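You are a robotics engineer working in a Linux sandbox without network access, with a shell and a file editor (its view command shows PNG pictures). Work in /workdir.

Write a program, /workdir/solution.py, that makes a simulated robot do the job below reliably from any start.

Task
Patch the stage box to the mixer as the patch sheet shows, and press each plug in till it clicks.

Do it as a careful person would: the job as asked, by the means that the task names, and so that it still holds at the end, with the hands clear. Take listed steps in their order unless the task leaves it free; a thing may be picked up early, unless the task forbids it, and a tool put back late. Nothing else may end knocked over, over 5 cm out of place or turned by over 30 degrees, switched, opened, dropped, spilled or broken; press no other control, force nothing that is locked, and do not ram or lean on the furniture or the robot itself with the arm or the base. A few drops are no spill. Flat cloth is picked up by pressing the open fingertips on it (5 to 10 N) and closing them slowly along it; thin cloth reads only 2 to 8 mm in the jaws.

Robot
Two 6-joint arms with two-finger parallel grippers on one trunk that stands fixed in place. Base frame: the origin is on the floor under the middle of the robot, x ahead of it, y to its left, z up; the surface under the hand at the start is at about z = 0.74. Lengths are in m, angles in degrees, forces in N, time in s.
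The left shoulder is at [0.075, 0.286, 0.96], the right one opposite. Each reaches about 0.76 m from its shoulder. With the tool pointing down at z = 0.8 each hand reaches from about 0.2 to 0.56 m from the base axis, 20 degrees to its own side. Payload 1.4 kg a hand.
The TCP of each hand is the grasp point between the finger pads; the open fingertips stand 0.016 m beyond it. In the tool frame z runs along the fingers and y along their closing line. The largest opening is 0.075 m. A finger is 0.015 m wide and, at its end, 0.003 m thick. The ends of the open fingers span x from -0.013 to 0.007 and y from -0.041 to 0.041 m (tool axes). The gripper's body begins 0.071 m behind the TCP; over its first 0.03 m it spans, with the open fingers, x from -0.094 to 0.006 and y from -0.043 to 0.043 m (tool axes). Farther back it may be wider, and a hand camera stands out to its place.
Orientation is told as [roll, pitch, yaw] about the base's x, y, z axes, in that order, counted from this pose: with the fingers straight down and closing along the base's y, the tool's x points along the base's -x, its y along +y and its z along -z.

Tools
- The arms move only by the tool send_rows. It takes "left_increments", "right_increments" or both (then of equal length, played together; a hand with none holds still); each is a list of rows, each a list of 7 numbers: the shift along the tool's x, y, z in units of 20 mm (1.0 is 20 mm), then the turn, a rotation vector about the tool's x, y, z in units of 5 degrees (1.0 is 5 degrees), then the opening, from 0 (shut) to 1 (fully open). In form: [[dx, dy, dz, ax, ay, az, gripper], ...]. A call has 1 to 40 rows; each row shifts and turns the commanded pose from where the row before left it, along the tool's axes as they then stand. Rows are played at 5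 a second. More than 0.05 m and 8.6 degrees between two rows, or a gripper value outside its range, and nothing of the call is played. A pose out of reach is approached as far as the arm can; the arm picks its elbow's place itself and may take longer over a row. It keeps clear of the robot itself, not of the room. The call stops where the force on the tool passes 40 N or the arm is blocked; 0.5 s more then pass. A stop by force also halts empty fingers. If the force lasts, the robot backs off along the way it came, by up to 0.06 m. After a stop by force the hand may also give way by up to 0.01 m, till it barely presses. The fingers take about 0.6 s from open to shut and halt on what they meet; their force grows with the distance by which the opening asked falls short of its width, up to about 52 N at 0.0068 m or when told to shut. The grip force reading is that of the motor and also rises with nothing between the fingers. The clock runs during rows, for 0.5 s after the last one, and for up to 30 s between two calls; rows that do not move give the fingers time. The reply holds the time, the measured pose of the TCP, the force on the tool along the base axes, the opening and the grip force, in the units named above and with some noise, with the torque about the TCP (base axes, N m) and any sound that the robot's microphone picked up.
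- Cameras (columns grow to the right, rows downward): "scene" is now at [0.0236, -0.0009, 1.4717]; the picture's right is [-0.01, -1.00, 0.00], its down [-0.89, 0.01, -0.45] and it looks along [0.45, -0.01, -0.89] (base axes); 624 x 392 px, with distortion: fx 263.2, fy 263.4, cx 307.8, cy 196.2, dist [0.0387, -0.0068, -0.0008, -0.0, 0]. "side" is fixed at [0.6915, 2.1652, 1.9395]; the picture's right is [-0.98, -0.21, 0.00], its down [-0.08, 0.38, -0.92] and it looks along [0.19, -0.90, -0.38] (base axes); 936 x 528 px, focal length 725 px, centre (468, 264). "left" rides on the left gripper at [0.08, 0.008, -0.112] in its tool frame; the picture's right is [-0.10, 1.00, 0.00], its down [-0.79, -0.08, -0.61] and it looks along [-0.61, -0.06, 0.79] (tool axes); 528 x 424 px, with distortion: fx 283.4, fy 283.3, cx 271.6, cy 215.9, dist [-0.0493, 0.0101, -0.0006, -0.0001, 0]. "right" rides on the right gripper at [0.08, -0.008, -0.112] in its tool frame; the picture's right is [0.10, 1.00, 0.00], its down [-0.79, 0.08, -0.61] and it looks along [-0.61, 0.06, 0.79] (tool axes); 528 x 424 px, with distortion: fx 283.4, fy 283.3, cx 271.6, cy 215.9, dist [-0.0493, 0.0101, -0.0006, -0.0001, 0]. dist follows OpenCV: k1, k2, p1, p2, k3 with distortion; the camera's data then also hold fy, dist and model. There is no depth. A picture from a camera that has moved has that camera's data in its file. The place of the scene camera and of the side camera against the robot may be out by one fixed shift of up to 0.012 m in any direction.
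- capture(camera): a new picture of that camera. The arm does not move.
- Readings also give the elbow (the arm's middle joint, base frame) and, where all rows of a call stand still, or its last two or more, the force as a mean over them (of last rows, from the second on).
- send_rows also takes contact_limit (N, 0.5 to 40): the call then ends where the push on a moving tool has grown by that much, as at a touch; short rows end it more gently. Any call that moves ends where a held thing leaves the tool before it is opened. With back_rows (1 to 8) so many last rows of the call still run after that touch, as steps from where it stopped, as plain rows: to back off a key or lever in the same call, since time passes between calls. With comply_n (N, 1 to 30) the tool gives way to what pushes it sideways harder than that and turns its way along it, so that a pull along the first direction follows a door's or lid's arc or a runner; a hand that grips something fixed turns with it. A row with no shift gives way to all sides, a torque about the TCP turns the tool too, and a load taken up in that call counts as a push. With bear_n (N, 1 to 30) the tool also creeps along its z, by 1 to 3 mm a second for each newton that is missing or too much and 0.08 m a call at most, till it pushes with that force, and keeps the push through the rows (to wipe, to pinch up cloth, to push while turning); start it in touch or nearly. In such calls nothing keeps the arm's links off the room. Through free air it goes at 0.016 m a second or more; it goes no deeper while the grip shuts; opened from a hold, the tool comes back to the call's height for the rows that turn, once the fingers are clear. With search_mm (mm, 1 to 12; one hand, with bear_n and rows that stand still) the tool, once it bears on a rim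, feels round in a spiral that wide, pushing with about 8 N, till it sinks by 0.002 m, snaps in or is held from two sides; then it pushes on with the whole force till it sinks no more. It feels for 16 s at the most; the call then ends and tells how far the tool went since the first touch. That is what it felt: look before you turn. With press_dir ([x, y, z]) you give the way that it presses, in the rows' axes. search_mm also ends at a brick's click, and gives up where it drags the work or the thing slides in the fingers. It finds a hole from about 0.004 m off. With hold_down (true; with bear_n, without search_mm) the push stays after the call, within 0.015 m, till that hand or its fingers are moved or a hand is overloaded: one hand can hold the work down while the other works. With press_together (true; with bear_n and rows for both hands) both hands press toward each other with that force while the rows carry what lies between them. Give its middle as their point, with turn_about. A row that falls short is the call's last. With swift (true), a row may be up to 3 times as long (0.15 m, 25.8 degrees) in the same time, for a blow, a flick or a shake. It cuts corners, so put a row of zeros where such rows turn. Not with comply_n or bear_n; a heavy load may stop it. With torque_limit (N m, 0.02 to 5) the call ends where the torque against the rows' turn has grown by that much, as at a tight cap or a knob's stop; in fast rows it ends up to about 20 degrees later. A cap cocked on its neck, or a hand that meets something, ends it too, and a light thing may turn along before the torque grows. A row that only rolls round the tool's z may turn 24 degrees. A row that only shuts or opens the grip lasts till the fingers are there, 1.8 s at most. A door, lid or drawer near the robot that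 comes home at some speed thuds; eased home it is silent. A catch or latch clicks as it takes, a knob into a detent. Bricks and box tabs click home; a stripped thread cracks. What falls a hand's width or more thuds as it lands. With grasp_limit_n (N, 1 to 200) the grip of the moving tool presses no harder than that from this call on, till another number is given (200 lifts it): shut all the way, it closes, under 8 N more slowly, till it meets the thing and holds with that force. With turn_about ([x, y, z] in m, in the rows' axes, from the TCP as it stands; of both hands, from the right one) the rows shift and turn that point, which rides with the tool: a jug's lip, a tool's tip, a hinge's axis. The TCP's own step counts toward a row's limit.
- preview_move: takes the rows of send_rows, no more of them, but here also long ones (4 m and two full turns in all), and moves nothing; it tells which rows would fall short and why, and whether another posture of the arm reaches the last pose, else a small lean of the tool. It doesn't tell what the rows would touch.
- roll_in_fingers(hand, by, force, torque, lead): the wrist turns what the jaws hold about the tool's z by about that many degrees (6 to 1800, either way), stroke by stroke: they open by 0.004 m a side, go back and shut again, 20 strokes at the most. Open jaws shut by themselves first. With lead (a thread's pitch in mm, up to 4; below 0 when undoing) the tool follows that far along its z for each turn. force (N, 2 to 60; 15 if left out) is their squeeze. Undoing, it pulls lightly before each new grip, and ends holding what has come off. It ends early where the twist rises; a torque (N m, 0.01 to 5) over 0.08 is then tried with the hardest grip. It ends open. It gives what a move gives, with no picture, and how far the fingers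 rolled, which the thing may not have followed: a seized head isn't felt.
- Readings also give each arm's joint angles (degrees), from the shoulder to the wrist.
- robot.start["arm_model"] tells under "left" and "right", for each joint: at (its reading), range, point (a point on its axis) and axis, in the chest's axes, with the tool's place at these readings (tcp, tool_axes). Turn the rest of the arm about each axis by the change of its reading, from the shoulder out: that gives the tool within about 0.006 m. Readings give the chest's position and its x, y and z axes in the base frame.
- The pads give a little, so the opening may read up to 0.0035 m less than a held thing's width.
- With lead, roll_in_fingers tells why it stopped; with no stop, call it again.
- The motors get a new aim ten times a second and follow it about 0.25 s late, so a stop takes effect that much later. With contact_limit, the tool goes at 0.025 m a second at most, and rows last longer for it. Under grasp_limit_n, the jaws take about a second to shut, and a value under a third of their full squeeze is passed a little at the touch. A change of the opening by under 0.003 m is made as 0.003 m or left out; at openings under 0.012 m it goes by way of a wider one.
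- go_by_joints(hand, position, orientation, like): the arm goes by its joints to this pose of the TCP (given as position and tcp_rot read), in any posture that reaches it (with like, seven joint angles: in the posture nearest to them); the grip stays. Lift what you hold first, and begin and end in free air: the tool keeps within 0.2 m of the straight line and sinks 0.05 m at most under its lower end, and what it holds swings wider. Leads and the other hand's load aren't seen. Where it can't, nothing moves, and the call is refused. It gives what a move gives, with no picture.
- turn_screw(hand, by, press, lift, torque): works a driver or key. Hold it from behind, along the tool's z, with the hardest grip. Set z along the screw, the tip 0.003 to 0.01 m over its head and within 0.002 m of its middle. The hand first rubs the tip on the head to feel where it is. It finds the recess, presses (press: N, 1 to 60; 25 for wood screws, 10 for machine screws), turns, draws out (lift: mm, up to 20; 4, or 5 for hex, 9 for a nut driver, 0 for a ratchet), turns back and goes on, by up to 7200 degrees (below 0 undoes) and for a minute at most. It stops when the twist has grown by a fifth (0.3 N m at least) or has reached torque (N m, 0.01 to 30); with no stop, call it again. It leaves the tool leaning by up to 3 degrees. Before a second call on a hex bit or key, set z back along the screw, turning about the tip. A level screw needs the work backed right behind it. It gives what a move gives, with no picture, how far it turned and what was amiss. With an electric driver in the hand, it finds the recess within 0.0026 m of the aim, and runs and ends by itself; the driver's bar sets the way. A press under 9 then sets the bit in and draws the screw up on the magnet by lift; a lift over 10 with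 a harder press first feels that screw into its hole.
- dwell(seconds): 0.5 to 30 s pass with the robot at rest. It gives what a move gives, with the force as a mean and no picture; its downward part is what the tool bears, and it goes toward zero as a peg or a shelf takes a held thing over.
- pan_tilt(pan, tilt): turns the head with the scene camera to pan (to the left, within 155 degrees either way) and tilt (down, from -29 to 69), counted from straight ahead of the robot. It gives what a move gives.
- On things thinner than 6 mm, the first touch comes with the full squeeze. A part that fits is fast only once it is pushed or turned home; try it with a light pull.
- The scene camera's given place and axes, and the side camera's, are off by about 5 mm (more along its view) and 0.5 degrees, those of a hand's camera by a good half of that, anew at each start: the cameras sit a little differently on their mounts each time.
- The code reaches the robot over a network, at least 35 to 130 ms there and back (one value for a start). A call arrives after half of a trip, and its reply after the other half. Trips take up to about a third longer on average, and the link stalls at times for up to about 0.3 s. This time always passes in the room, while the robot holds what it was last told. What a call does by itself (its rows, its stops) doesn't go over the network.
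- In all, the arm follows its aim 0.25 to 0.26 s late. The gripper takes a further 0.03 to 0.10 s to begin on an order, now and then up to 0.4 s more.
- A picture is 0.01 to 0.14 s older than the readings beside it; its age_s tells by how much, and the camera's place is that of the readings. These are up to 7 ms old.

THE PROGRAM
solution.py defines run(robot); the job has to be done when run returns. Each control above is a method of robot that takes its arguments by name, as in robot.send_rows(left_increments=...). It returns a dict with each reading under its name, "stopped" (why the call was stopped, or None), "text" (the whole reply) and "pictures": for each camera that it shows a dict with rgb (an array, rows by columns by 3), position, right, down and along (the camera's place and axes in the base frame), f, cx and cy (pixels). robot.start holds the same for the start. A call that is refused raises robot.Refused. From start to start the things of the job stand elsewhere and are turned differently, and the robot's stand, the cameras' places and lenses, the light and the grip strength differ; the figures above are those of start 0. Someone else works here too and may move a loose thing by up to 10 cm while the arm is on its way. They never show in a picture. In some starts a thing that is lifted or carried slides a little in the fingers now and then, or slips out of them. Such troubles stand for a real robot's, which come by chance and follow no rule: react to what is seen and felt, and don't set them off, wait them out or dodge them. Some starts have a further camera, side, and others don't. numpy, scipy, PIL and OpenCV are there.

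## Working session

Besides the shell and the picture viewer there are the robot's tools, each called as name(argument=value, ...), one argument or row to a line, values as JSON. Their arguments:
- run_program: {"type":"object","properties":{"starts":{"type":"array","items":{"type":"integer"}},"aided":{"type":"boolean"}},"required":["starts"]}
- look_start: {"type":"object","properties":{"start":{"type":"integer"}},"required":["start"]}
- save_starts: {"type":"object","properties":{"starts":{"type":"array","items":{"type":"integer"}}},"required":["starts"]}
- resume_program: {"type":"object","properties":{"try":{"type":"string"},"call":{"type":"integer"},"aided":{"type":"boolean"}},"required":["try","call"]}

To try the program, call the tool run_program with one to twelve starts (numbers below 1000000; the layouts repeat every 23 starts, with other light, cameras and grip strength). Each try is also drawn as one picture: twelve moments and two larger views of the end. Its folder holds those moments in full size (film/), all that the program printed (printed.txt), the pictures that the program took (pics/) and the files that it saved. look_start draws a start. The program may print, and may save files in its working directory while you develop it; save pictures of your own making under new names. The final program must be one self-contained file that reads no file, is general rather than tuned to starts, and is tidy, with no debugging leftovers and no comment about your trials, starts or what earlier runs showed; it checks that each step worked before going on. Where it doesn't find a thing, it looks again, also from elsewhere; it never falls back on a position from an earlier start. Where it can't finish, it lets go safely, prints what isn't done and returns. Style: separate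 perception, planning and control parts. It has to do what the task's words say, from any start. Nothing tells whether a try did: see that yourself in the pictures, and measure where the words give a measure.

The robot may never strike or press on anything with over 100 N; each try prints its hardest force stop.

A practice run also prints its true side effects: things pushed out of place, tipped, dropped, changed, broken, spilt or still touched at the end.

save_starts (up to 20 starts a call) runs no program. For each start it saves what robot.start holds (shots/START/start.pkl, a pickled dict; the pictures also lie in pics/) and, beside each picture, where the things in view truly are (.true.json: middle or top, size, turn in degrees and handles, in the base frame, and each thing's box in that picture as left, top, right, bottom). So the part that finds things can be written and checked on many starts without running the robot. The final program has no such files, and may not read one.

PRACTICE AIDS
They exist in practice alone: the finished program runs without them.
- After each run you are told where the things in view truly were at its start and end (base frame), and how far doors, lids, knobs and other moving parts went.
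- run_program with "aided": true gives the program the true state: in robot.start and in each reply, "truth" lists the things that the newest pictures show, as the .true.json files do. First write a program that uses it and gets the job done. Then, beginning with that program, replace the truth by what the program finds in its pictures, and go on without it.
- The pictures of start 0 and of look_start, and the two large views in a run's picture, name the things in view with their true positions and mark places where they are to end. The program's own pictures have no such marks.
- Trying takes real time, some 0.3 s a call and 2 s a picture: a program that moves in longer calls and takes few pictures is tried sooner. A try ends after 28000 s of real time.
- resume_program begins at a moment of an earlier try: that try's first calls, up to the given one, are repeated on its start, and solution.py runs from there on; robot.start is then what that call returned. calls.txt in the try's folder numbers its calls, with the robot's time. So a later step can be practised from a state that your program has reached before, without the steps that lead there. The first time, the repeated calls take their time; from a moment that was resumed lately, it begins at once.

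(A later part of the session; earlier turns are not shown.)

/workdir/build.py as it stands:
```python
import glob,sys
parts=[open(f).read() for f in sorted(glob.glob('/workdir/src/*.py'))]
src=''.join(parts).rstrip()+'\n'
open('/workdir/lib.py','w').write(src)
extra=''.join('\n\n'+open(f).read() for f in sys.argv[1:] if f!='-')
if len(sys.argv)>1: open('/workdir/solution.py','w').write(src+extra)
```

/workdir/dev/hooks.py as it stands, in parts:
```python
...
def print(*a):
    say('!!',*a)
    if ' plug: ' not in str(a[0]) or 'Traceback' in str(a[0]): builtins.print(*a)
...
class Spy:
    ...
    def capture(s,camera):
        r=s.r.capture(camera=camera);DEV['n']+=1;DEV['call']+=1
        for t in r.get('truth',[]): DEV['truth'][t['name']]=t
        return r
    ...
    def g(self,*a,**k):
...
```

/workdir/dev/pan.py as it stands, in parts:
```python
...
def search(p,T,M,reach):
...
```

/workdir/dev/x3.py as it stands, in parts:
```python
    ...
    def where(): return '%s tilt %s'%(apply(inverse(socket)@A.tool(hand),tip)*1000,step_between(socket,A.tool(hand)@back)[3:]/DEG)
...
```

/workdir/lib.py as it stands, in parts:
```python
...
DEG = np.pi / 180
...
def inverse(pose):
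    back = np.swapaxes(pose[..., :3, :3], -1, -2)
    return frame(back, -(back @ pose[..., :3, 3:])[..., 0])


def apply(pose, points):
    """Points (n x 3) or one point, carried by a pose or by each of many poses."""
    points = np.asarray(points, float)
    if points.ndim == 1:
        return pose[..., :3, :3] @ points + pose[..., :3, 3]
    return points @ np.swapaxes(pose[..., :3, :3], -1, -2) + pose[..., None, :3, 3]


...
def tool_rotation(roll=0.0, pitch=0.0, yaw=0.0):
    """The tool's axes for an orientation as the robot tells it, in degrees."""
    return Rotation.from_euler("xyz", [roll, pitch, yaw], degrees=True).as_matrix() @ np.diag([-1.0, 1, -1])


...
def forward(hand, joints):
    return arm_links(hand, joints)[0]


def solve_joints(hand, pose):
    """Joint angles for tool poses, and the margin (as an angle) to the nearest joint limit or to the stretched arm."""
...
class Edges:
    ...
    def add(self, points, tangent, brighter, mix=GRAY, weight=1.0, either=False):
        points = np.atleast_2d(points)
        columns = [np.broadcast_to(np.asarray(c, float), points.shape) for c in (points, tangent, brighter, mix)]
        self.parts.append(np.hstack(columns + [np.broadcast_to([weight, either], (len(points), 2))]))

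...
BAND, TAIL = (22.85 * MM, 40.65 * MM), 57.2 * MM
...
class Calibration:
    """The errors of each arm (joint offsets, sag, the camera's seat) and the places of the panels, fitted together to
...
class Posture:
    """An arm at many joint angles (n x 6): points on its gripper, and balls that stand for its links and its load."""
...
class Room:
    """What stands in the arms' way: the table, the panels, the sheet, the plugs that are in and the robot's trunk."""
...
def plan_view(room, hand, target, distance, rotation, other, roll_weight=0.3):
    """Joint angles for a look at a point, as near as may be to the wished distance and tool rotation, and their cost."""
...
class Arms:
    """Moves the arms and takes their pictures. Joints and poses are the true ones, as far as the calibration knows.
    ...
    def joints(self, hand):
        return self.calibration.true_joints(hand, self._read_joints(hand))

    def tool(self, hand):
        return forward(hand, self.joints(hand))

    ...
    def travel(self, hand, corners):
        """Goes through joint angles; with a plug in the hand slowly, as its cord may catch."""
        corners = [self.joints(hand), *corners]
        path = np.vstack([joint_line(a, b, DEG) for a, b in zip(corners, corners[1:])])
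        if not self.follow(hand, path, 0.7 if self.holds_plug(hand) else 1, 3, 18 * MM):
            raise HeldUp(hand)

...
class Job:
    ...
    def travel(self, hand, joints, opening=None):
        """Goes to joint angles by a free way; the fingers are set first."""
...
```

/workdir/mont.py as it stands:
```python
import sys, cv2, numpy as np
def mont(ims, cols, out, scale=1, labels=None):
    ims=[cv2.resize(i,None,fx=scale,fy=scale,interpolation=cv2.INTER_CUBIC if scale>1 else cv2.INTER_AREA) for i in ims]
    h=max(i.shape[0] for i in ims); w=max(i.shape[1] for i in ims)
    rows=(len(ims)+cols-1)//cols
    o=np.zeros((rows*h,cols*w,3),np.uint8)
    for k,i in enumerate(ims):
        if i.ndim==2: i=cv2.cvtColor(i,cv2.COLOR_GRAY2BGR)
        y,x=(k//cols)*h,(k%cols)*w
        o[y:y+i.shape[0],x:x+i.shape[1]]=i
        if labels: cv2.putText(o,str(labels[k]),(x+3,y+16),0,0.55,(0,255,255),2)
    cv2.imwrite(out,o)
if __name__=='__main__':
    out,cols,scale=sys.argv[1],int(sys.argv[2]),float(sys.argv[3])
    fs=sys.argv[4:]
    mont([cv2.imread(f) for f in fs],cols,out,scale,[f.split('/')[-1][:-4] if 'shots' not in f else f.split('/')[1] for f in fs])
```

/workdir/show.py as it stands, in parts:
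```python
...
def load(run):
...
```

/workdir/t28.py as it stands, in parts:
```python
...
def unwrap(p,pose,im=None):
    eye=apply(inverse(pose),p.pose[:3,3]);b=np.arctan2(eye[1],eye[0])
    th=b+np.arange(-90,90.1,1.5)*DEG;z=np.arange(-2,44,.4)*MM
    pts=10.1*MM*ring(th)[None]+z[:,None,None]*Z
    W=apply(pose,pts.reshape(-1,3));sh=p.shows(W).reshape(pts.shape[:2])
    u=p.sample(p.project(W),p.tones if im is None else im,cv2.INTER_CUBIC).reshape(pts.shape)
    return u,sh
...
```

```bash
cd /workdir && sed -n 285,420p src/80_job.py; sed -n 44,62p src/65_grasps.py; cat bad.sh seq.sh multi.py
```

```text
        for _ in range(2):
            before = plug.pose
            if before is not None and self.look_closely(plug):
                return
            if plug.pose is before:
                break
        hints = [end.middle() for end in (plug, plug.partner) if end.pose is not None] or [self.mixer_row()]
        for picture in self.sweep(np.array(hints[:1]), 0.1 + 0.04 * plug.setbacks, 10):
            if plug in self.scan(picture, [plug.colour]) and self.look_closely(plug):
                return
        raise Trouble(f"the {plug} is nowhere to be seen")

    def refit(self, plug, picture, shifts, turns, about=AT_BAND, with_nose=True):
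        """Follows a plug into a new picture; returns its pose with the roll it had, or None if it is not there."""
        before = plug.pose
        if abs(unit(picture.pose[:3, 3] - plug.middle()) @ before[:3, 2]) > np.cos(END_ON):
            return before
        fit = fit_plug(picture, plug.colour, plug.kind, before, springs(shifts, turns, about), with_nose)
        if not fit.good():
            return None
        plug.note(fit, picture)
        return unrolled(fit.pose, before)

    # ---- handling a plug

    def trailed(self, plug, point):
        """Where a plug's tail will be once the other end of its cord has been taken to a point."""
        tail = apply(plug.pose, TAIL * Z)
        slack = np.sqrt(max((CORD_LENGTH - 0.06) ** 2 - (point[2] - tail[2]) ** 2, 0.01))
        way = (point - tail) * (1, 1, 0)
        return tail + unit(way) * max(np.linalg.norm(way) - slack, 0)

    def planner(self, plug):
        partner, socket = plug.partner, plug.socket(self.calibration)
        if partner in self.room.seated:
            point, spare = apply(partner.socket(self.calibration), TAIL * Z), 0.09 + 0.015 * min(plug.setbacks, 4)
        else:
            point, spare = self.trailed(plug if partner.pose is None else partner, apply(socket, (TAIL + 0.03) * Z)), 0.05
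        self.leash = Leash(point, CORD_LENGTH - spare)
        return GraspPlanner(self.room, socket, self.leash, plug.setbacks, plug.failed_meetings)

    def neighbours(self, plug):
        others = [other for other in self.loose_plugs() if other is not plug and other.pose is not None]
        return np.array([apply(other.pose, PLUG_SPINE) for other in others]).reshape(-1, 3)

    def check_grip(self, plug):
        if not self.arms.holds_plug(self.hand):
            raise Trouble(f"the {plug} is not in the {self.hand} hand")

    def study_grasp(self, plug, picture=None, with_nose=True):
        """Sees how the plug sits in the hand that holds it. Returns whether it was seen."""
        self.check_grip(plug)
        picture = picture or self.arms.picture(self.hand)
        plug.pose = picture.tool @ inverse(self.held)
        across = unit(self.held[:3, 1] * (1, 1, 0))
        pinch = frame(np.c_[np.cross(across, Z), across, Z], self.held[2, 3] * Z)
        seen = any(self.refit(plug, picture, (give * MM, 1 * MM, give * MM), (2 * DEG, 2.4 * give * DEG, 10 * DEG), pinch,
                              with_nose) is not None for give in (2.5, 7))
        self.held = inverse(plug.pose) @ picture.tool
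        return seen

    def close_in(self, plug, hand, pose, grasp, tolerance):
        """From the backed-off pose, takes the open fingers round a plug, looking once more on the way, and shuts them."""
        self.arms.settle(hand, pose @ grasp @ shift(z=-22 * MM), 2 * MM, tries=2)
        seen = self.refit(plug, self.arms.picture(hand), 2 * MM, (2 * DEG, 2 * DEG, 10 * DEG))
        if seen is None:
            raise Trouble(f"the {plug} is no longer before the {hand} hand")
        self.arms.settle(hand, unrolled(seen, pose) @ grasp, tolerance, tries=3)
        self.arms.grip(hand, 0)

    def let_go(self, hand):
        if hand == self.hand:
            self.hand = self.held = None
        self.arms.grip(hand, max(self.arms.grips[hand], LEAVING_OPENING))
        self.arms.move(hand, self.arms.tool(hand) @ shift(z=-BACK_OFF))

    def pull_aside(self, plug, hand, way):
        """Lifts a plug by its pinched cord and lays it down again, nose first, a level shift away."""
        start, tail = self.arms.tool(hand), unit(plug.pose[:3, 2] * (1, 1, 0))
        down = way + (self.calibration.table() + PLUG_RADIUS + 5 * MM - apply(plug.pose, TAIL * Z)[2]) * Z
        high = (self.calibration.table() + 0.13 - start[2, 3]) * Z
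        for offset in (high, high + way - 0.05 * tail, down + 0.06 * Z - 0.05 * tail, down):
            self.arms.move(hand, frame(position=offset) @ start)
        plug.pose = frame(position=down) @ plug.pose
        self.let_go(hand)

    def stretch(self, plug, way, **options):
        """Shifts the held plug as far along a way as a seated other end lets it. Returns whether it got there."""
        tool, shares = self.arms.tool(self.hand), np.linspace(1, 0, 21)
        tails = apply(tool @ inverse(self.held), TAIL * Z) + shares[:, None] * way
        free = (np.linalg.norm(tails - self.leash.point, axis=1) < self.leash.length) | (plug.partner not in self.room.seated)
        return self.arms.move(self.hand, frame(position=(shares * free).max() * way) @ tool, stride=2, **options)

    def tug(self, plug):
        """Draws the held plug outward, harder than usual, to free a cord that is caught under a panel's edge."""
        mixer = self.calibration.panel("mixer")
        now, picked = apply(inverse(mixer), np.array([self.arms.tool(self.hand)[:3, 3], self.picked_at]))
        goal = np.array([picked[0] - 0.05, np.sign(picked[1]) * max(0.3, abs(picked[1]) + 0.05), max(now[2], 0.01)])
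        self.stretch(plug, mixer[:3, :3] @ (goal - now), leeway=0.06)

    def free_cord(self, plug):
        """Lifts the held plug's cord off what it has caught on, or failing that tugs at it."""
        plug.hold_ups += 1
        toward_catch = 0.06 * unit(self.arms.lags[self.hand]) * (1, 1, 0)
        self.park(OTHER[self.hand])
        rise = self.calibration.table() + 0.33 - self.arms.tool(self.hand)[2, 3]
        if plug.hold_ups % 2:
            self.stretch(plug, toward_catch + rise * Z, leeway=0.025)
        else:
            self.tug(plug)

    def pick(self, plug):
        self.locate(plug)
        if plug in self.room.seated:
            return
        planner, neighbours = self.planner(plug), self.neighbours(plug)
        options = planner.picks(plug.pose, neighbours, plug.failed_grasps)
        if not options:
            raise Trouble(f"no hand can take the {plug} where it lies")
        _, hand, grasp, opening = options[0]
        self.park(OTHER[hand])
        self.travel_to(hand, plug.pose @ grasp @ shift(z=-BACK_OFF), opening)
        plug.failed_grasps.append(grasp)
        pose = self.refit(plug, self.arms.picture(hand), 4 * MM, (4 * DEG, 4 * DEG, 15 * DEG))
        if pose is None:
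            raise Trouble(f"the {plug} is no longer where it was")
        self.close_in(plug, hand, pose, grasp, 1.2 * MM)
        if holds_cord(grasp):
            return self.pull_aside(plug, hand, planner.way_aside(plug.pose, neighbours))
        self.hand, self.held, self.picked_at = hand, inverse(plug.pose) @ self.arms.tool(hand), plug.middle()
        self.check_grip(plug)
        if not stands_in(pose, planner.socket) and not self.arms.move(hand, shift(z=0.06) @ self.arms.tool(hand)):
            self.tug(plug)
        self.study_grasp(plug)
        plug.failed_grasps.clear()

    """Poses of a plug in the air between the hands."""
    random = np.random.default_rng(0)
    return frame(Rotation.random(count, random).as_matrix(), random.uniform((0.3, -0.26, 0.92), (0.48, 0.26, 1.05), (count, 3)))


def posture_cost(hand, tools):
    """How awkward tool poses are: near a joint limit, near the trunk or low; infinite out of reach."""
    margin = solve_joints(hand, tools)[1]
    camera, wrist = apply(tools, CAMERA_MOUNT[hand][:3, 3]), apply(tools, -TCP_FROM_WRIST)
    lowest = np.minimum(camera[..., 2], wrist[..., 2] - 0.04)
    cost = (0.5 * ramp(margin, 35 * DEG, 8 * DEG) + ramp(np.minimum(camera[..., 0], wrist[..., 0]), 0.2, 0.15)
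            + 0.5 * ramp(lowest, 0.93, 0.85))
    return np.where(margin > 8 * DEG, cost, np.inf)


def grasps_gap(giver, held, grasps):
    """The least distance between the two grippers while each of the grasps takes over from the one held."""
    taker, gaps = OTHER[giver], []
    for back, away, openings in ((0, 0, (HELD_OPENING, TAKING_OPENING)), (0.025, 0, (HELD_OPENING, TAKING_OPENING)),
#!/bin/bash
# bad.sh RUN width starts...: only the plugs that had trouble
r=$1;w=$2;shift;shift
for s in "$@"; do echo "== $s $(./seq.sh ${r}_start$s 90000 | grep -o '^[a-z][FM]' | tr '\n' ' ')"; ./seq.sh ${r}_start$s 90000 | grep -vE '\] P (H )+I t snap $|^$|^INSPECT.*SEATED' | sed 's/ arm was held up/ HELD/g' | cut -c1-$w | head -${N:-5}; done
#!/bin/bash
# seq.sh RUN_START [maxchars]: one-line story
f=$(ls -d runs/$1*)/log.txt
python3 - "$f" "${2:-1500}" "${3:-0}" <<'PY'
import sys,re
out=[];last=None;pic=0
for n,l in enumerate(open(sys.argv[1]),1):
    m=re.search(r'pic(\d+)',l)
    if m: pic=int(m[1])
    if n<int(sys.argv[3]): continue
    m=re.match(r' *> (pick|hand_over|insert|put_down|pull_aside|wipe|tug|free_cord|try_socket) (\w+) (\w)\w+ plug call\d+ t(\d+)',l)
    if m:
        who=m[2][0]+m[3].upper()
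        if who!=last: out.append('\n%s@%s[L%d p%d]'%(who,m[4],n,pic+1));last=who
        out.append({'pick':'P','hand_over':'H','insert':'I','put_down':'DOWN','pull_aside':'ASIDE','wipe':'w','tug':'TUG','free_cord':'FREE','try_socket':'t'}[m[1]])
    elif l.lstrip().startswith('!!'): out.append('{p%d L%d %s}'%(pic,n,re.sub(r'\w+ (fe)?male plug|the | on its way| it was','',l.split(':',1)[-1]).strip()[:32]))
    elif 'heard' in l: out.append(re.search(r'heard: (\w+)',l)[1])
    elif 'STOP' in l: out.append('STOP')
    elif 'FAILED' in l: out.append('x')
    elif 'NEW PLACE' in l and pic>12: out.append('MOVED')
    elif '> inspect' in l: out.append('\nINSPECT')
print(' '.join(out)[:int(sys.argv[2])])
PY
"""python3 multi.py RUN:pic,pic RUN:pic ... [-c cols] [-s scale] [-r]"""
from show import *
a=sys.argv[1:];opt=lambda k,d:float(a.pop(a.index(k)+1)) if k in a else d
sc=opt('-s',1.0);cols=int(opt('-c',3));raw='-r' in a;ims=[];names=[]
for x in a:
    if x[0]=='-': continue
    run,ns=x.split(':');L,pic,d=load(run.replace('/','_start'))
    for n in [k for part in ns.split(',') for k in range(int(part.split('-')[0]),int(part.split('-')[-1])+1)]:
        p=pic(n);im=cv2.resize(np.ascontiguousarray(p.rgb[...,::-1]),None,fx=sc,fy=sc,interpolation=cv2.INTER_CUBIC if sc>1 else cv2.INTER_AREA)
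        for f in L['fits']:
            if f[1]!=n or raw: continue
            p.pose=f[2]
            if f[0]=='plug': dots(im,p.project(apply(f[5],plug_edges(p,f[5],f[3],f[4],f[6])[:,:3])),sc,(255,0,255))
            else: dots(im,p.project(apply(f[4],PANEL_EDGES[f[3]][:,:3])),sc,(0,255,0))
        ims.append(im);names.append(f'{run}:{n} {p.hand[0]}')
mont(ims,cols,'v/a.png',1,names)
```

```bash
cd /workdir && ls runs | head -50; ls runs/023_start46 | head; du -sh runs; df -h . | tail -1
```

```text
003_start0
004_start0
005_start0
006_start13
006_start7
007_start9
008_start0
009_start0
010_start0
011_start0
012_start0
013_start0
014_start0
015_start0
016_start0
017_start0
017_start6
018_start0
018_start11
018_start14
018_start19
018_start3
018_start8
019_start0
019_start3
019_start8
020_start24
020_start25
020_start26
020_start27
020_start28
020_start29
020_start30
020_start31
020_start32
020_start33
020_start34
020_start35
021_start27
022_start27
023_start36
023_start37
023_start38
023_start39
023_start40
023_start41
023_start42
023_start43
023_start44
023_start45
calls.txt
film
film.png
log.pkl
log.txt
pics
printed.txt
solution.py
2.4G	runs
/dev/vda        252G  4.1G   78G   5% /
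```

```bash
cd /workdir && for s in 46 38; do ./seq.sh 023_start$s 260; done; sed -n 60,175p runs/023_start46/log.txt | grep -v "fit \|share\|settle\|press" | cut -c1-200; cat dev/pull.py | head -40; ls runs/023_start46/film
```

```text
bM@125[L39 p19] P H I t snap 
bF@209[L93 p32] P H I t snap x 
gM@299[L150 p45] P x pop x pop x H H I t snap 
INSPECT MOVED {p71 L249 not home in its socket} {p71 L250 not home in its socket} 
gF@495[L251 p72] P DOWN P H H I t {p91 L325 right hand did not get 

bM@106[L35 p16] P H I t snap 
bF@184[L90 p29] P H I t snap 
gM@270[L146 p42] P x x x x pop {p45 L168 is no longer where} P STOP x TUG {p48 L187 is not in right hand} P ASIDE P {p55 L219 is not in right hand} 
INSPECT MOVED {p81 L241 not home in its socket} {p
 study_grasp left R32 b20 f-0 w18.4
> insert blue male plug call113 t182 cpu36
 > try_socket blue male plug call121 t195 cpu36
  study_grasp left R32 b21 f-0 w18.4
  sight_socket tip [-0.5  0.3 20.1] tilt [0.1 1.8 0.6] F [ 2.3 -4.1  0.1]
  study_grasp left R32 b21 f-0 w18.4
  sight_socket tip [-0.4 -0.4  7.5] tilt [ 0.  -0.1 -0.3] F [ 1.8 -2.5 -0.4]
  study_grasp left R32 b21 f-0 w18.4
  sight_socket tip [-0.2 -0.9  3.9] tilt [-0.2 -0.1 -0. ] F [-4.   3.9  0.7]
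  study_grasp left R32 b22 f0 w18.4
  sight_socket tip [-1.   0.1 -2.1] tilt [-0.   0.7 -0.4] F [-1.3  1.5  1.2]
  study_grasp left R32 b22 f-0 w18.4
  sight_socket tip [-1.   0.2 -5.6] tilt [ 0.1  1.  -0.3] F [ 0.  -1.   5.7]
  > drive_home blue male plug call133 t203 cpu37
   #134 left {} t204 F [ 0.3 -0.3  9.6] w 0.0184   ['heard: snap']
> pick blue female plug call138 t209 cpu37
 > locate blue female plug call138 t209 cpu37
   found blue female fr0.30 s1.00 n78 sc3.4 st1 [333.  104.3 751.4] [ 1.  -0.3 -0. ]
  scan pic32 bf[354  98 751]
 picks ['2.2 left N7 b114 f60 o38', '2.6 left N8 b102 f60 o38']
 study_grasp left N6 b114 f62 w18.4
> hand_over blue female plug call155 t233 cpu42
 next_hand_over R34 b32 f30 at [403. 118. 987.] gap 6
 study_grasp left N6 b115 f63 w18.4
 study_grasp right R34 b33 f26 w18.4
> insert blue female plug call173 t256 cpu44
 > try_socket blue female plug call185 t275 cpu44
  study_grasp right R35 b35 f26 w18.4
  sight_socket tip [ 1.7  3.5 21.6] tilt [-0.5  1.4  0. ] F [ 0.2 -0.1 -0.1]
  study_grasp right R36 b36 f26 w18.4
  sight_socket tip [ 1.2 -1.3  7. ] tilt [-1.1  1.4 -0.5] F [1.4 0.  1.8]
  study_grasp right R36 b37 f27 w18.4
  sight_socket tip [0.  1.1 0.3] tilt [-0.3  0.4 -0.1] F [ 0.3  0.1 -1.4]
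  study_grasp right R36 b37 f27 w18.4
  sight_socket tip [ 0.2  0.2 -1.3] tilt [-0.1  0.6 -0.7] F [0.8 0.3 0.9]
  study_grasp right R36 b38 f28 w18.4
  sight_socket tip [-0.1 -0.  -3.3] tilt [-0.4  0.8 -0.9] F [0.8 1.  5.5]
  > drive_home blue female plug call202 t288 cpu45
   #206 right {} t292 F [ 0.7  1.8 17.4] w 0.018   ['heard: snap']
 follow FAILED lag [-13.   -6.7 -20. ] right miss [ 9.3 -1.1 37.6 -0.2  1.6 -0. ] goal [468.8 -83.9 879.4] q [ 28.   24.5 103.2  13.2  87.3  -0.7] now [ 27.9  31.7 100.5  10.3  87.1  -0.9]
> pick green male plug call212 t299 cpu45
 > locate green male plug call212 t299 cpu45
  #214 right {} t302 F [ -7.5   0.2 -17.3] w 0.0748   []
  follow FAILED lag [-39.6 -10.6 -62.6] right miss [-111.4  352.2  -18.5  -13.2  -39.4  -50.2] goal [ 249.8 -361.8  845.3] q [-18.   11.7 126.5  47.5  88.7   2.3] now [ 28.6  31.1 100.3  10.9  86.5  -
  #217 right {} t309 F [ 8.9  8.7 -1.3] w 0.0738   ['heard: pop']
  RELAX [21.4 14.1 -0.2] None []
  follow FAILED lag [45.9 28.6 -3.6] right miss [-70.4  79.4 -36.  -11.  -15.2 -11.4] goal [ 237.9 -354.2  926. ] q [-17.    1.  118.   66.6  88.7   2.4] now [ -7.1   3.3 107.5  58.   78.2   2.5]
  #221 right {} t314 F [-2.8  0.6 -1.4] w 0.0751   ['heard: pop']
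  follow FAILED lag [18.3 13.1  7.2] right miss [-53.2  57.8 -34.2  -6.2 -11.1  -9. ] goal [ 237.9 -354.2  926. ] q [-17.    1.  118.   66.6  88.7   2.4] now [ -8.3   3.  107.7  63.1  82.6   2.8]
   found green female fr0.23 s0.97 n89 sc3.9 st1 [ 228.9 -313.3  752.4] [ 0.8 -0.6  0. ]
   found green male fr0.74 s0.98 n79 sc3.8 st1 [ 205.1 -356.9  752.6] [ 0.9 -0.3 -0. ]
  scan pic45 gm[ 226 -364  752] gf[ 246 -327  753]
   found red female fr0.28 s0.95 n49 sc3.5 st1 [ 349.6 -472.3  755.3] [ 1.   0.1 -0. ]
   found green female fr0.21 s0.98 n90 sc3.9 st1 [ 229.5 -310.9  753.1] [ 0.8 -0.6 -0. ]
   found green male fr0.69 s0.98 n80 sc3.9 st1 [ 207.4 -354.9  747.3] [ 0.9 -0.3  0. ]
  scan pic46 rf[ 371 -469  755] gm[ 228 -362  748] gf[ 247 -325  753]
 picks ['4.4 right R45 b70 f-0 o24', '4.9 right R45 b70 f13 o24']
 study_grasp right R44 b75 f3 w18.0
> hand_over green male plug call235 t329 cpu49
def run(robot):
    np.set_printoptions(precision=1,suppress=True)
    A=Arms(robot,Calibration());h='right';A.grips[h]=0
    p0=A._read_pose(h)
    def tell(d): print(d,((A._read_pose(h)-p0)[:3,3]*1000).round(1),A.force(h),A.opening(h),A.reading['clock'],A.reading['stopped'] or '')
    def go(d):
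        A._send(h,[frame(position=d)@p0]);tell((np.array(d)*1000).round())
    def sync():
        r=A.reading;A.aims[h]=A._read_pose(h)
        try: A.reading=robot.go_by_joints(hand=h,position=r[h+'_position'],orientation=r[h+'_tcp_rot'],like=r[h+'_joint angles']);tell('sync')
        except Exception as e: print(repr(e)[:300],list(r)[:12])
    go([0,0,0.04]);sync();go([0.01,0,0.01]);go([0.02,0,0.02]);sync();go([0.01,0,0.01])
00_0s.png
01_45s.png
02_97s.png
03_142s.png
04_223s.png
05_348s.png
06_539s.png
07_705s.png
08_873s.png
09_1021s.png
10_1258s.png
11_1511s.png
```

```bash
cd /workdir && sed -n 168,188p runs/023_start46/calls.txt | cut -c1-200; ls runs/023_start46/pics | head -8; ls runs/023_start38/pics | head -8; ls runs/023_start36/pics | head -8
```

```text
168 250.2 s send_rows
169 251.2 s send_rows
170 252.6 s send_rows
171 253.9 s send_rows
172 255.5 s send_rows
173 255.5 s capture
174 260.0 s send_rows
175 261.6 s send_rows
176 262.9 s send_rows
177 264.3 s send_rows
178 265.6 s send_rows
179 267.0 s send_rows
180 268.3 s send_rows
181 269.7 s send_rows
182 271.0 s send_rows
183 272.4 s send_rows
184 273.7 s send_rows
185 274.9 s send_rows
186 274.9 s capture
187 276.0 s send_rows
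188 276.9 s send_rows
000_left.json
000_left.png
000_right.json
000_right.png
000_scene.json
000_scene.png
000_side.json
000_side.png
000_left.json
000_left.png
000_right.json
000_right.png
000_scene.json
000_scene.png
000_side.json
000_side.png
000_left.json
000_left.png
000_right.json
000_right.png
000_scene.json
000_scene.png
000_side.json
000_side.png
```

```bash
cd /workdir && cat show.py | head -40; cat t45.py
```

```text
"""python3 show.py RUN pics... [-s scale] [-c cols] [-z (crop round the fit)] [-r raw]"""
from lib import *
import pickle,sys,glob,json
from mont import mont
def load(run):
    d=glob.glob(f'runs/{int(run):03d}_start*')[0] if str(run).isdigit() else glob.glob(f'runs/{run}*')[0]
    L=pickle.load(open(d+'/log.pkl','rb'))
    files=sorted((f for f in glob.glob(d+'/pics/*.png') if not f.split('/')[-1].startswith('000')),key=lambda f:int(f.split('/')[-1].split('_')[0]))
    files=[f for f in files if f.endswith(('left.png','right.png'))]
    def pic(n):
        f=files[n-1];j=json.load(open(f[:-4]+'.json'));m=L['pics'][n]
        p=Picture(dict(rgb=cv2.imread(f)[...,::-1],f=m['focal'][0],fy=m['focal'][1],cx=m['centre'][0],cy=m['centre'][1],dist=m['distortion'],right=X,down=Y,along=Z,position=np.zeros(3)))
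        p.pose,p.grippers,p.hand,p.read,p.n=m['pose'],m['grippers'],m['hand'],m['read'],n;p.tool=p.grippers[0][1]
        return p
    return L,pic,d
def dots(im,px,sc,col):
    for q in px: cv2.circle(im,tuple(int(round(x)) for x in np.clip((q+.5)*sc-.5,-50,5000)),1,col,-1)
if __name__=='__main__':
    a=sys.argv[2:];opt=lambda k,d:float(a.pop(a.index(k)+1)) if k in a else d
    sc=opt('-s',1.5);cols=int(opt('-c',2));zoom='-z' in a;raw='-r' in a
    ns=[]
    for x in a:
        if x[0]!='-': ns+=list(range(int(x.split(':')[0]),int(x.split(':')[-1])+1))
    L,pic,d=load(sys.argv[1]);ims=[]
    for n in ns:
        p=pic(n);im=cv2.resize(np.ascontiguousarray(p.rgb[...,::-1]),None,fx=sc,fy=sc,interpolation=cv2.INTER_CUBIC);c=np.array([264,150])
        for f in L['fits']:
            if f[1]!=n: continue
            p.pose=f[2]
            if f[0]=='plug':
                if not raw: dots(im,p.project(apply(f[5],plug_edges(p,f[5],f[3],f[4],f[6])[:,:3])),sc,(255,0,255))
                if f[7] is not None:
                    c=p.project(apply(f[7],20*MM*Z))
                    if not raw: dots(im,p.project(apply(f[7],np.linspace(-.011,.057,8)[:,None]*Z)),sc,(0,255,255))
            elif not raw: dots(im,p.project(apply(f[4],PANEL_EDGES[f[3]][:,:3])),sc,(0,255,0))
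        if zoom:
            x,y=(np.clip(c,(110,110),(418,314))*sc).astype(int);r=int(110*sc);im=im[y-r:y+r,x-r:x+r]
        ims.append(im)
    mont(ims,cols,'v/a.png',1,[f'{n} {L["pics"][n]["hand"]}' for n in ns])
from show import *
import re
rows=[]
SOCK={'red':(0,2),'blue':(1,0),'yellow':(2,5),'green':(4,1),'orange':(5,4)}
for s in range(24,36):
    L,pic,d=load('020_start%d'%s)
    lines=open(d+'/log.txt').read().split('\n')
    fits=[f for f in L['fits'] if f[0]=='plug']
    i=0
    for i,l in enumerate(lines):
        m=re.match(r' *> hand_over (\w+) (\w+) plug call\d+ t(\d+)',l)
        if not m or int(m[3])>2500: continue
        col,kind=m[1],m[2]
        blk=[]
        for l2 in lines[i+1:]:
            if l2.startswith('>'): break
            blk.append(l2)
        st=[k for k,x in enumerate(blk) if 'settle' in x]
        if len(st)<2: continue
        n=int(re.search(r'pic(\d+)',[x for x in blk[:st[-1]] if ' fit ' in x][-1])[1])
        miss=any('missed' in x for x in blk)
        P=[f for f in fits if f[1]==n][-1][5]
        oth=[f for f in fits if f[1]<n and f[3]==col and f[4]!=kind]
        if not oth: continue
        Q=oth[-1][5];tool=L['pics'][n]['grippers'][0][1]
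        to=apply(Q,TAIL*Z)-apply(P,TAIL*Z);dist=np.linalg.norm(to)
        t=P[:3,2];h=unit(unit(to)*min(dist/0.42,1)**2*2-Z)
        hp=unit(h-(h@t)*t)
        rows.append((miss,s,n,t[2],t@unit(to),t@h,dist,hp@tool[:3,1],hp@tool[:3,0],tool[2,1],tool[2,0]))
r=np.array(rows,float);np.set_printoptions(precision=2,suppress=True,linewidth=200)
print(len(r));print('miss s n tz t.to t.h dist hp.y hp.x y_z x_z');print(r[r[:,0]>0])
ok=r[r[:,0]==0]
for q in (5,25,50,75,95): print(q,np.percentile(ok[:,3:],q,axis=0), np.percentile(abs(ok[:,7]),q).round(2))
for lo,hi in ((-1,-.9),(-.9,-.8),(-.8,-.7),(-.7,-.5),(-.5,-.3),(-.3,0),(0,1)):
    for a,b in ((0,.4),(.4,.7),(.7,.9),(.9,1.01)):
        m=(r[:,5]>=lo)&(r[:,5]<hi)&(abs(r[:,7])>=a)&(abs(r[:,7])<b);print('%d/%d'%(r[m,0].sum(),m.sum()),end='\t')
    print(lo,hi)
```

```bash
cd /workdir && cat > t49.py <<'E'
from show import *
import re
np.set_printoptions(precision=2,suppress=True,linewidth=200)
def cases(run):
    L,pic,d=load(run);lines=open(d+'/log.txt').read().split('\n');fits=[f for f in L['fits'] if f[0]=='plug'];n=0;done=set()
    for i,l in enumerate(lines):
        m=re.search(r'pic(\d+)',l)
        if m: n=int(m[1])
        m=re.match(r'> insert (\w+) (\w+) plug call\d+ t(\d+)',l)
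        if not m: continue
        col,kind=m[1],m[2];blk=[]
        for l2 in lines[i+1:]:
            if l2.startswith('>'): break
            blk.append(l2)
        if not any('snap' in x for x in blk): continue
        after=lines[i+len(blk):i+len(blk)+8];hook=any('FAILED' in x or 'pop' in x for x in after)
        second=col in done;done.add(col)
        oth=[f for f in fits if f[1]<n and f[3]==col and f[4]!=kind]
        if not oth: continue
        A=apply(oth[-1][5],TAIL*Z);h=L['pics'][n]['hand']
        T0=L['pics'][n]['grippers'][0][1];T1=L['pics'][n+1]['grippers'][0][1]
        yield dict(run=run,n=n,col=col,kind=kind,second=second,hook=hook,A=A,T0=T0,T1=T1,h=h,P=[f for f in fits if f[1]==n+1][-1][5])
if __name__=='__main__':
  for r in ['020_start%d'%s for s in range(24,36)]+['023_start%d'%s for s in list(range(36,47))+[50]]:
    for c in cases(r):
        q0,q1=(solve_joints(c['h'],c[k])[0] for k in ('T0','T1'));T=forward(c['h'],q0+np.linspace(0,1,30)[:,None]*(q1-q0))
        a=apply(inverse(T),c['A'][None])[:,0];g=-T[:,2,:3]
        phi=np.unwrap(np.arctan2(a[:,1],-a[:,0]))/DEG
        if c['hook'] or (r[2]=='3' and c['second'] and c['col'] in('blue','green')): print(r[-2:],c['n'],c['col'][0]+c['kind'][0],c['h'][0],'2nd' if c['second'] else '1st','HOOK' if c['hook'] else '    ','g',g[0],'a',a[0],'phi',phi[[0,10,20,29]].round())
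E
python3 t49.py
```

```text
Traceback (most recent call last):
  File "/workdir/t49.py", line 25, in <module>
    for c in cases(r):
             ~~~~~^^^
  File "/workdir/t49.py", line 22, in cases
    yield dict(run=run,n=n,col=col,kind=kind,second=second,hook=hook,A=A,T0=T0,T1=T1,h=h,P=[f for f in fits if f[1]==n+1][-1][5])
                                                                                           ~~~~~~~~~~~~~~~~~~~~~~~~~~~~~~^^^^
IndexError: list index out of range
```

```bash
cd /workdir && sed -i 's/P=\[f for f in fits if f\[1\]==n+1\]\[-1\]\[5\]/P=[f for f in fits if f[1]<=n+1][-1][5]/' t49.py && python3 t49.py | sort -k3,3 -k4,4 | cut -c1-130
```

```text
36 48 bf r 2nd      g [0.35 0.93 0.14] a [-0.06  0.18 -0.11] phi [ 71. 116. 155. 173.]
37 36 bf r 2nd      g [-0.54 -0.61  0.58] a [-0.06 -0.08  0.1 ] phi [ -56. -131. -191. -224.]
38 36 bf r 2nd HOOK g [-0.26 -0.86  0.44] a [ 0.01 -0.13  0.06] phi [ -96. -147. -200. -236.]
39 47 bf r 2nd      g [-0.12 -0.88  0.47] a [ 0.03 -0.1   0.12] phi [-108. -172. -223. -253.]
40 41 bf r 2nd      g [-0.42 -0.72  0.55] a [ 0.03 -0.14  0.09] phi [-103. -153. -204. -245.]
42 109 bf r 2nd      g [0.06 0.99 0.09] a [ 0.13  0.15 -0.01] phi [130. 139. 133. 145.]
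43 37 bf r 2nd      g [-0.55 -0.68  0.5 ] a [-0.12 -0.14  0.05] phi [ -50.  -99. -172. -228.]
44 37 bf r 2nd      g [-0.49 -0.74  0.46] a [-0.09 -0.13  0.01] phi [ -54. -104. -187. -247.]
45 37 bf r 2nd      g [-0.29 -0.87  0.4 ] a [ 0.01 -0.17  0.08] phi [ -92. -141. -203. -254.]
46 39 bf r 2nd HOOK g [-0.61 -0.54  0.59] a [-0.09 -0.15 -0.  ] phi [ -60. -107. -174. -230.]
50 41 bf r 2nd      g [-0.65 -0.53  0.54] a [-0.1  -0.13  0.  ] phi [ -52.  -97. -166. -225.]
36 93 gf l 2nd HOOK g [ 0.36 -0.93 -0.06] a [ 0.07 -0.19 -0.06] phi [-109. -136. -179. -219.]
39 83 gf l 2nd      g [ 0.38 -0.92  0.13] a [-0.03 -0.18 -0.16] phi [ -80. -141. -206. -245.]
40 70 gf l 2nd      g [ 0.58 -0.81 -0.03] a [ 0.04 -0.16 -0.14] phi [-106. -146. -193. -225.]
45 66 gf l 2nd      g [0.41 0.9  0.16] a [ 0.06  0.14 -0.04] phi [112. 121. 119. 121.]
36 184 gf r 2nd      g [-0.09 -0.71  0.7 ] a [-0.11 -0.2  -0.05] phi [ -62.  -98. -163. -209.]
37 63 gf r 2nd      g [ 0.15  0.99 -0.04] a [ 0.03  0.17 -0.14] phi [ 99. 128. 136. 148.]
41 124 gf r 2nd      g [-0.23 -0.94  0.27] a [ 0.03 -0.2   0.02] phi [ -98. -140. -191. -236.]
42 50 gf r 2nd      g [-0.13 -0.98  0.12] a [-0.05 -0.21 -0.06] phi [ -76. -114. -176. -235.]
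43 75 gf r 2nd      g [ 0.34 -0.85  0.4 ] a [-0.08 -0.2  -0.13] phi [ -68.  -92. -171. -221.]
44 74 gf r 2nd      g [ 0.09 -1.    0.01] a [-0.11 -0.15 -0.17] phi [ -54. -110. -195. -253.]
46 99 gf r 2nd      g [ 0.43 -0.71  0.56] a [ 0.02 -0.19 -0.11] phi [ -95. -142. -216. -228.]
50 78 gf r 2nd      g [0.11 0.1  0.99] a [-0.    0.09  0.09] phi [ 87. 110. 118. 119.]
36 171 gm r 2nd      g [-0.04 -0.8   0.6 ] a [-0.15 -0.22  0.05] phi [-56. -69. -72.  66.]
36 158 of r 2nd HOOK g [-0.42 -0.72  0.55] a [-0.1  -0.18 -0.07] phi [ -61.  -92. -148. -208.]
50 157 rm r 1st HOOK g [-0.81 -0.3   0.5 ] a [-0.27 -0.12 -0.01] phi [ -24.  -54.  -89. -121.]
```

```bash
cd /workdir && cat > dev/peek.py <<'E'
def run(robot):
    A=Arms(robot,Calibration());h='left';A.grips['right']=0
    c=apply(A.tool('right'),-0.05*Z)
    for k,(o,d) in enumerate([((0,-60,-80),0.25),((0,-45,-45),0.25),((0,-75,-100),0.27)]):
        try:
            q,cost=plan_view(Room(A.calibration),h,c,d,tool_rotation(*o),Posture('right',A.joints('right'),0.02))
            A.travel(h,[q]);robot.capture(camera=h)
        except Exception as e: print(repr(e))
    robot.capture(camera='scene');robot.capture(camera='right')
E
python3 build.py dev/peek.py
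```

```text
(no output)
```

resume_program(
  try="023_start46",
  call=206,
)

```text
start 46: the program ran to its end; ended at 303 s after 10 calls; force stops 0; side effects: patch blue lead female is still touched; patch blue lead is still touched; picture: runs/024_start46/film.png
truly, at the start (base frame, m): red lead middle [0.552, -0.407, 0.744]; red female plug middle [0.408, -0.423, 0.75], turned 101.0 degrees; red male plug middle [0.421, -0.471, 0.75], turned -52.0 degrees; blue lead middle [0.509, 0.07, 0.744]; blue female plug middle [0.367, 0.098, 0.75], turned -86.0 degrees; blue male plug middle [0.365, 0.048, 0.75], turned 72.0 degrees; yellow lead middle [0.391, 0.282, 0.745]; yellow female plug middle [0.259, 0.342, 0.75], turned -106.0 degrees; yellow male plug middle [0.246, 0.293, 0.75], turned -107.0 degrees; green lead middle [0.391, -0.358, 0.744]; green female plug middle [0.254, -0.309, 0.75], turned -94.0 degrees; green male plug middle [0.244, -0.358, 0.75], turned -83.0 degrees; orange lead middle [0.431, 0.263, 0.748]; orange female plug middle [0.288, 0.232, 0.75], turned 8.0 degrees; orange male plug middle [0.311, 0.185, 0.75], turned -71.0 degrees; six channel mixer middle [0.329, -0.131, 0.77], turned -87.0 degrees
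truly, at the end (base frame, m): red lead middle [0.552, -0.407, 0.744]; red female plug middle [0.408, -0.423, 0.75], turned 101.0 degrees; red male plug middle [0.421, -0.471, 0.75], turned -52.0 degrees; blue lead middle [0.501, -0.073, 0.886]; blue female plug middle [0.509, -0.059, 0.817], turned 2.0 degrees; blue male plug middle [0.39, -0.018, 0.817], turned 2.0 degrees; yellow lead middle [0.391, 0.282, 0.745]; yellow female plug middle [0.259, 0.342, 0.75], turned -106.0 degrees; yellow male plug middle [0.246, 0.293, 0.75], turned -107.0 degrees; green lead middle [0.391, -0.358, 0.744]; green female plug middle [0.254, -0.309, 0.75], turned -94.0 degrees; green male plug middle [0.244, -0.358, 0.75], turned -83.0 degrees; orange lead middle [0.431, 0.263, 0.748]; orange female plug middle [0.288, 0.232, 0.75], turned 8.0 degrees; orange male plug middle [0.311, 0.185, 0.75], turned -71.0 degrees; stage box middle [0.498, -0.125, 0.766], turned -86.0 degrees
```

```bash
cd /workdir && ls runs/024_start46/pics/*.png; cat > peek.py <<'E'
import sys,glob,cv2
from mont import mont
fs=[f for f in sorted(glob.glob('runs/%s*/pics/*.png'%sys.argv[1])) if '/000' not in f];print(len(fs))
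sc=float(sys.argv[2]) if len(sys.argv)>2 else 1
mont([cv2.resize(cv2.imread(f),(int(528*sc),int(424*sc))) for f in fs],3,'v/a.png',1,[f[-13:] for f in fs])
E
python3 peek.py 024
```

```text
runs/024_start46/pics/244_left.png
runs/024_start46/pics/246_left.png
runs/024_start46/pics/250_left.png
runs/024_start46/pics/251_scene.png
runs/024_start46/pics/252_right.png
5
```

View /workdir/v/a.png

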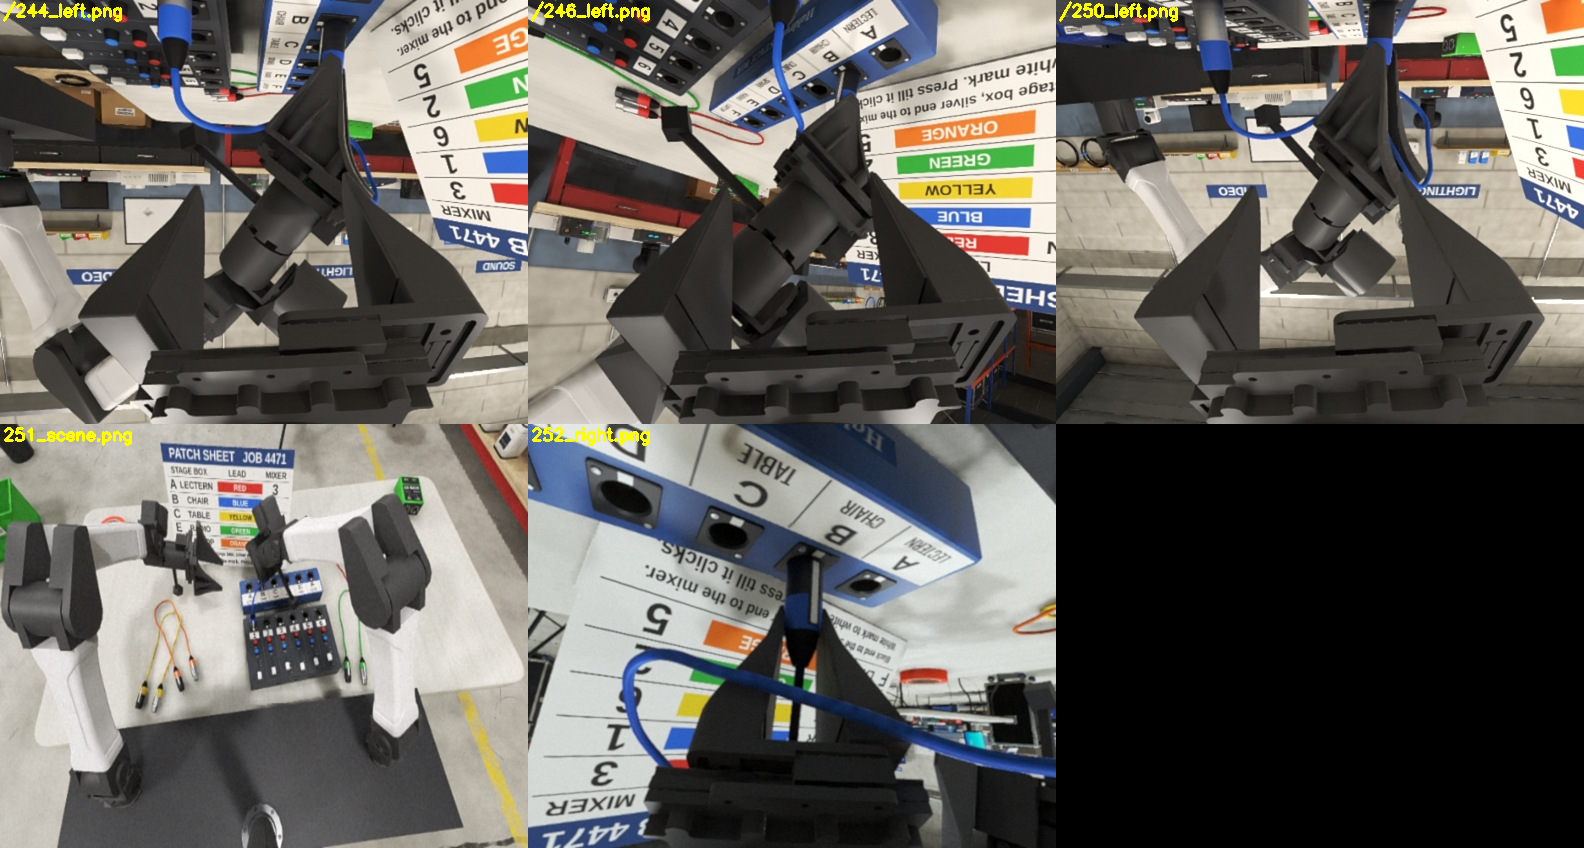

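```bash
cd /workdir && N=4 ./bad.sh 023 200 37 41 42 43 44 45; cat > where.py <<'E'
"""python3 where.py RUN x y z from to [count]: the pictures that show a point best"""
from show import *
a=sys.argv[1:];ims=[];names=[]
for x in a:
    run,pt,rng,cnt=x.split(':');L,pic,d=load(run.replace('/','_start'));pt=np.array(eval(pt))/1000;lo,hi=map(int,rng.split('-'))
    c=[]
    for n in range(lo,min(hi,max(L['pics']))+1):
        m=L['pics'][n];q=apply(inverse(m['pose']),pt);px=q[:2]/q[2]*m['focal']+m['centre']
        if q[2]>0 and 40<px[0]<490 and 40<px[1]<330: c.append((n,px))
    for n,px in c[:int(cnt)]:
        p=pic(n);x0,y0=np.clip(px.astype(int),(80,80),(448,344))
        ims.append(cv2.resize(np.ascontiguousarray(p.rgb[y0-80:y0+80,x0-80:x0+80,::-1]),None,fx=2,fy=2,interpolation=cv2.INTER_CUBIC));names.append(f'{run}:{n}')
mont(ims,5,'v/a.png',1,names)
E
```

```text
== 37 bM bF gM gF oM oF yF yM rM rF bF 
rM@969[L521 p129] P H I t t t x {p155 L643 left hand did not get to its pla} I t snap 
rF@1178[L679 p161] P {p171 L694 is nowhere to be seen} P {p183 L715 is nowhere to be seen} P {p194 L732 is nowhere to be seen} P {p205 L749 is nowhere to be seen} P {p216 L766 is nowhere to be seen} P
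INSPECT {p289 L901 not home in its socket} 
bF@1951[L902 p290] P I STOP 
== 41 bM bF gM gF rM rF oM oF yF yM bF 
bF@291[L105 p35] P {p45 L121 is nowhere to be seen} P {p56 L138 is nowhere to be seen} P {p67 L157 is nowhere to be seen} P {p78 L174 is nowhere to be seen} P {p89 L191 is nowhere to be seen} P {p99 L
oM@1184[L474 p167] P H I t t snap 
bF@1609[L730 p228] P {p239 L749 is nowhere to be seen} P {p250 L766 is nowhere to be seen} P {p261 L783 is nowhere to be seen} P {p273 L804 is nowhere to be seen} P {p284 L821 is nowhere to be seen} P
== 42 gM gF oM oF bM bF yF yM rM rF 
rF@1260[L644 p171] P H H H thud {p187 L691 is not in left hand} P {p198 L708 is nowhere to be seen} P {p209 L725 is nowhere to be seen} P {p220 L742 is nowhere to be seen} P {p231 L759 is nowhere to b
== 43 bM bF gM gF oM oF yF yM rM rF 
yM@923[L487 p129] P {p139 L502 is nowhere to be seen} P H H I t snap 
== 44 bM bF gM gF oM oF yF yM rM rF yM 
bF@202[L94 p30] P H I t t snap 
oF@662[L381 p94] P {p96 L394 is not in right hand} P H I t snap 
yF@785[L449 p110] P H H x {p121 L486 right HELD} FREE H H I t t snap 
yM@1043[L597 p144] P {p156 L620 is nowhere to be seen} P {p167 L637 is nowhere to be seen} P {p179 L658 is nowhere to be seen} P {p190 L675 is nowhere to be seen} P {p201 L693 is nowhere to be seen} P
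== 45 bM bF gM gF oM oF yF yM rM rF 
yF@695[L389 p98] P H I t {p108 L429 right hand did not get to its pl} H H I t snap 
yM@879[L484 p122] P {p133 L503 is nowhere to be seen} P H I t snap 
rM@1016[L555 p147] P H I t {p158 L602 left hand did not get to its pla} H H I t snap 
rF@1204[L662 p172] P H I x {p182 L698 left HELD} FREE I t snap 
```

```bash
cd /workdir && sed -n 487,512p runs/023_start43/log.txt | cut -c1-130 | grep -v "scan pic[0-9]* *$"; echo; sed -n 484,512p runs/023_start45/log.txt | cut -c1-130| grep -v "scan pic[0-9]* *$"; grep -n "ym\[" runs/023_start44/log.txt | tail -4 | cut -c1-150; sed -n 679,696p runs/023_start37/log.txt | cut -c1-130| grep -v "scan pic[0-9]* *$"; grep -n "of\[" runs/023_start39/log.txt | tail -4 | cut -c1-150
```

```text
> pick yellow male plug call686 t923 cpu89
 > locate yellow male plug call686 t923 cpu89
  pic129 mixer share 0.99 n234/237 [-2.5  1.4 -1.9  0.3  0.2 -0.4]
  pic129 stage box share 0.98 n80/81 [-2.9  0.9 -2.   0.5  0.5 -0.2]
!! yellow male plug: the yellow male plug is nowhere to be seen
> recover yellow male plug call718 t972 cpu94
> pick yellow male plug call718 t972 cpu94
 > locate yellow male plug call718 t972 cpu94
  pic140 mixer share 0.98 n256/262 [-4.2  1.3 -3.5  0.5  0.7 -0.4]
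  pic140 stage box share 0.46 n42/90 [ 2.4 -3.4 -4.8 -1.2  0.   1.1]
   found yellow female fr0.30 s0.78 n72 sc2.5 st1 [ 514.5 -188.   745.5] [0.7 0.7 0.2]

> pick yellow male plug call652 t879 cpu92
 > locate yellow male plug call652 t879 cpu92
  pic122 mixer share 0.00 n0/0 [0. 0. 0. 0. 0. 0.]
  pic122 stage box share 0.20 n4/18 [-2.4 -1.6  0.7  0.4 -0.7 -0.3]
   found yellow male fr0.94 s0.78 n61 sc3.4 st1 [530.8 179.7 749.8] [ 0.3 -1.  -0. ]
  scan pic130 ym[537 159 749]
  pic131 mixer share 0.00 n0/0 [0. 0. 0. 0. 0. 0.]
  pic131 stage box share 0.87 n174/200 [ 0.5  3.9 -6.3  0.6  0.4 -0. ]
!! yellow male plug: the yellow male plug is nowhere to be seen
> recover yellow male plug call695 t939 cpu96
> pick yellow male plug call695 t939 cpu96
 > locate yellow male plug call695 t939 cpu96
   found yellow male fr0.92 s0.77 n62 sc3.4 st1 [531.8 178.7 747.8] [ 0.3 -1.  -0. ]
  scan pic134 ym[538 158 747]
  pic134 mixer share 0.00 n0/0 [0. 0. 0. 0. 0. 0.]
  pic134 stage box share 0.88 n48/55 [-0.5  1.9 -8.3  1.9 -0.2 -0. ]
 picks ['2.2 left N5 b135 f-67 o38', '2.4 left N3 b-125 f-67 o38']
 settle [-0.1  1.  -0.9 -0.1 -0.2  0.1]
926:  scan pic272 ym[488  58 754]
940:  scan pic277 ym[497  65 757]
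942:  scan pic278 ym[478  75 782]
955:  scan pic281 ym[488 167 765]
> pick red female plug call872 t1178 cpu112
 > locate red female plug call872 t1178 cpu112
  pic161 mixer share 1.00 n262/262 [-2.8 -0.8 -1.2 -0.2  0.3  0.2]
  pic161 stage box share 0.98 n90/92 [-3.7 -0.7 -1.4 -0.6  0.7  0.2]
!! red female plug: the red female plug is nowhere to be seen
> recover red female plug call908 t1245 cpu128
> pick red female plug call908 t1245 cpu128
588:  scan pic162 om[200 281 749] of[171 321 748]
591:  scan pic163 of[166 318 749] om[196 279 749]
```

```bash
cd /workdir && sed -n 513,530p runs/023_start43/log.txt | grep "ym\[" | cut -c1-100; python3 multi.py 023/43:129,140 023/44:144,272 023/37:161,172 023/42:188,199 023/45:131 -r -s 0.95
```

```text
  scan pic147 ym[ 487 -122  800]
  scan pic148 ym[ 486 -122  802]
```

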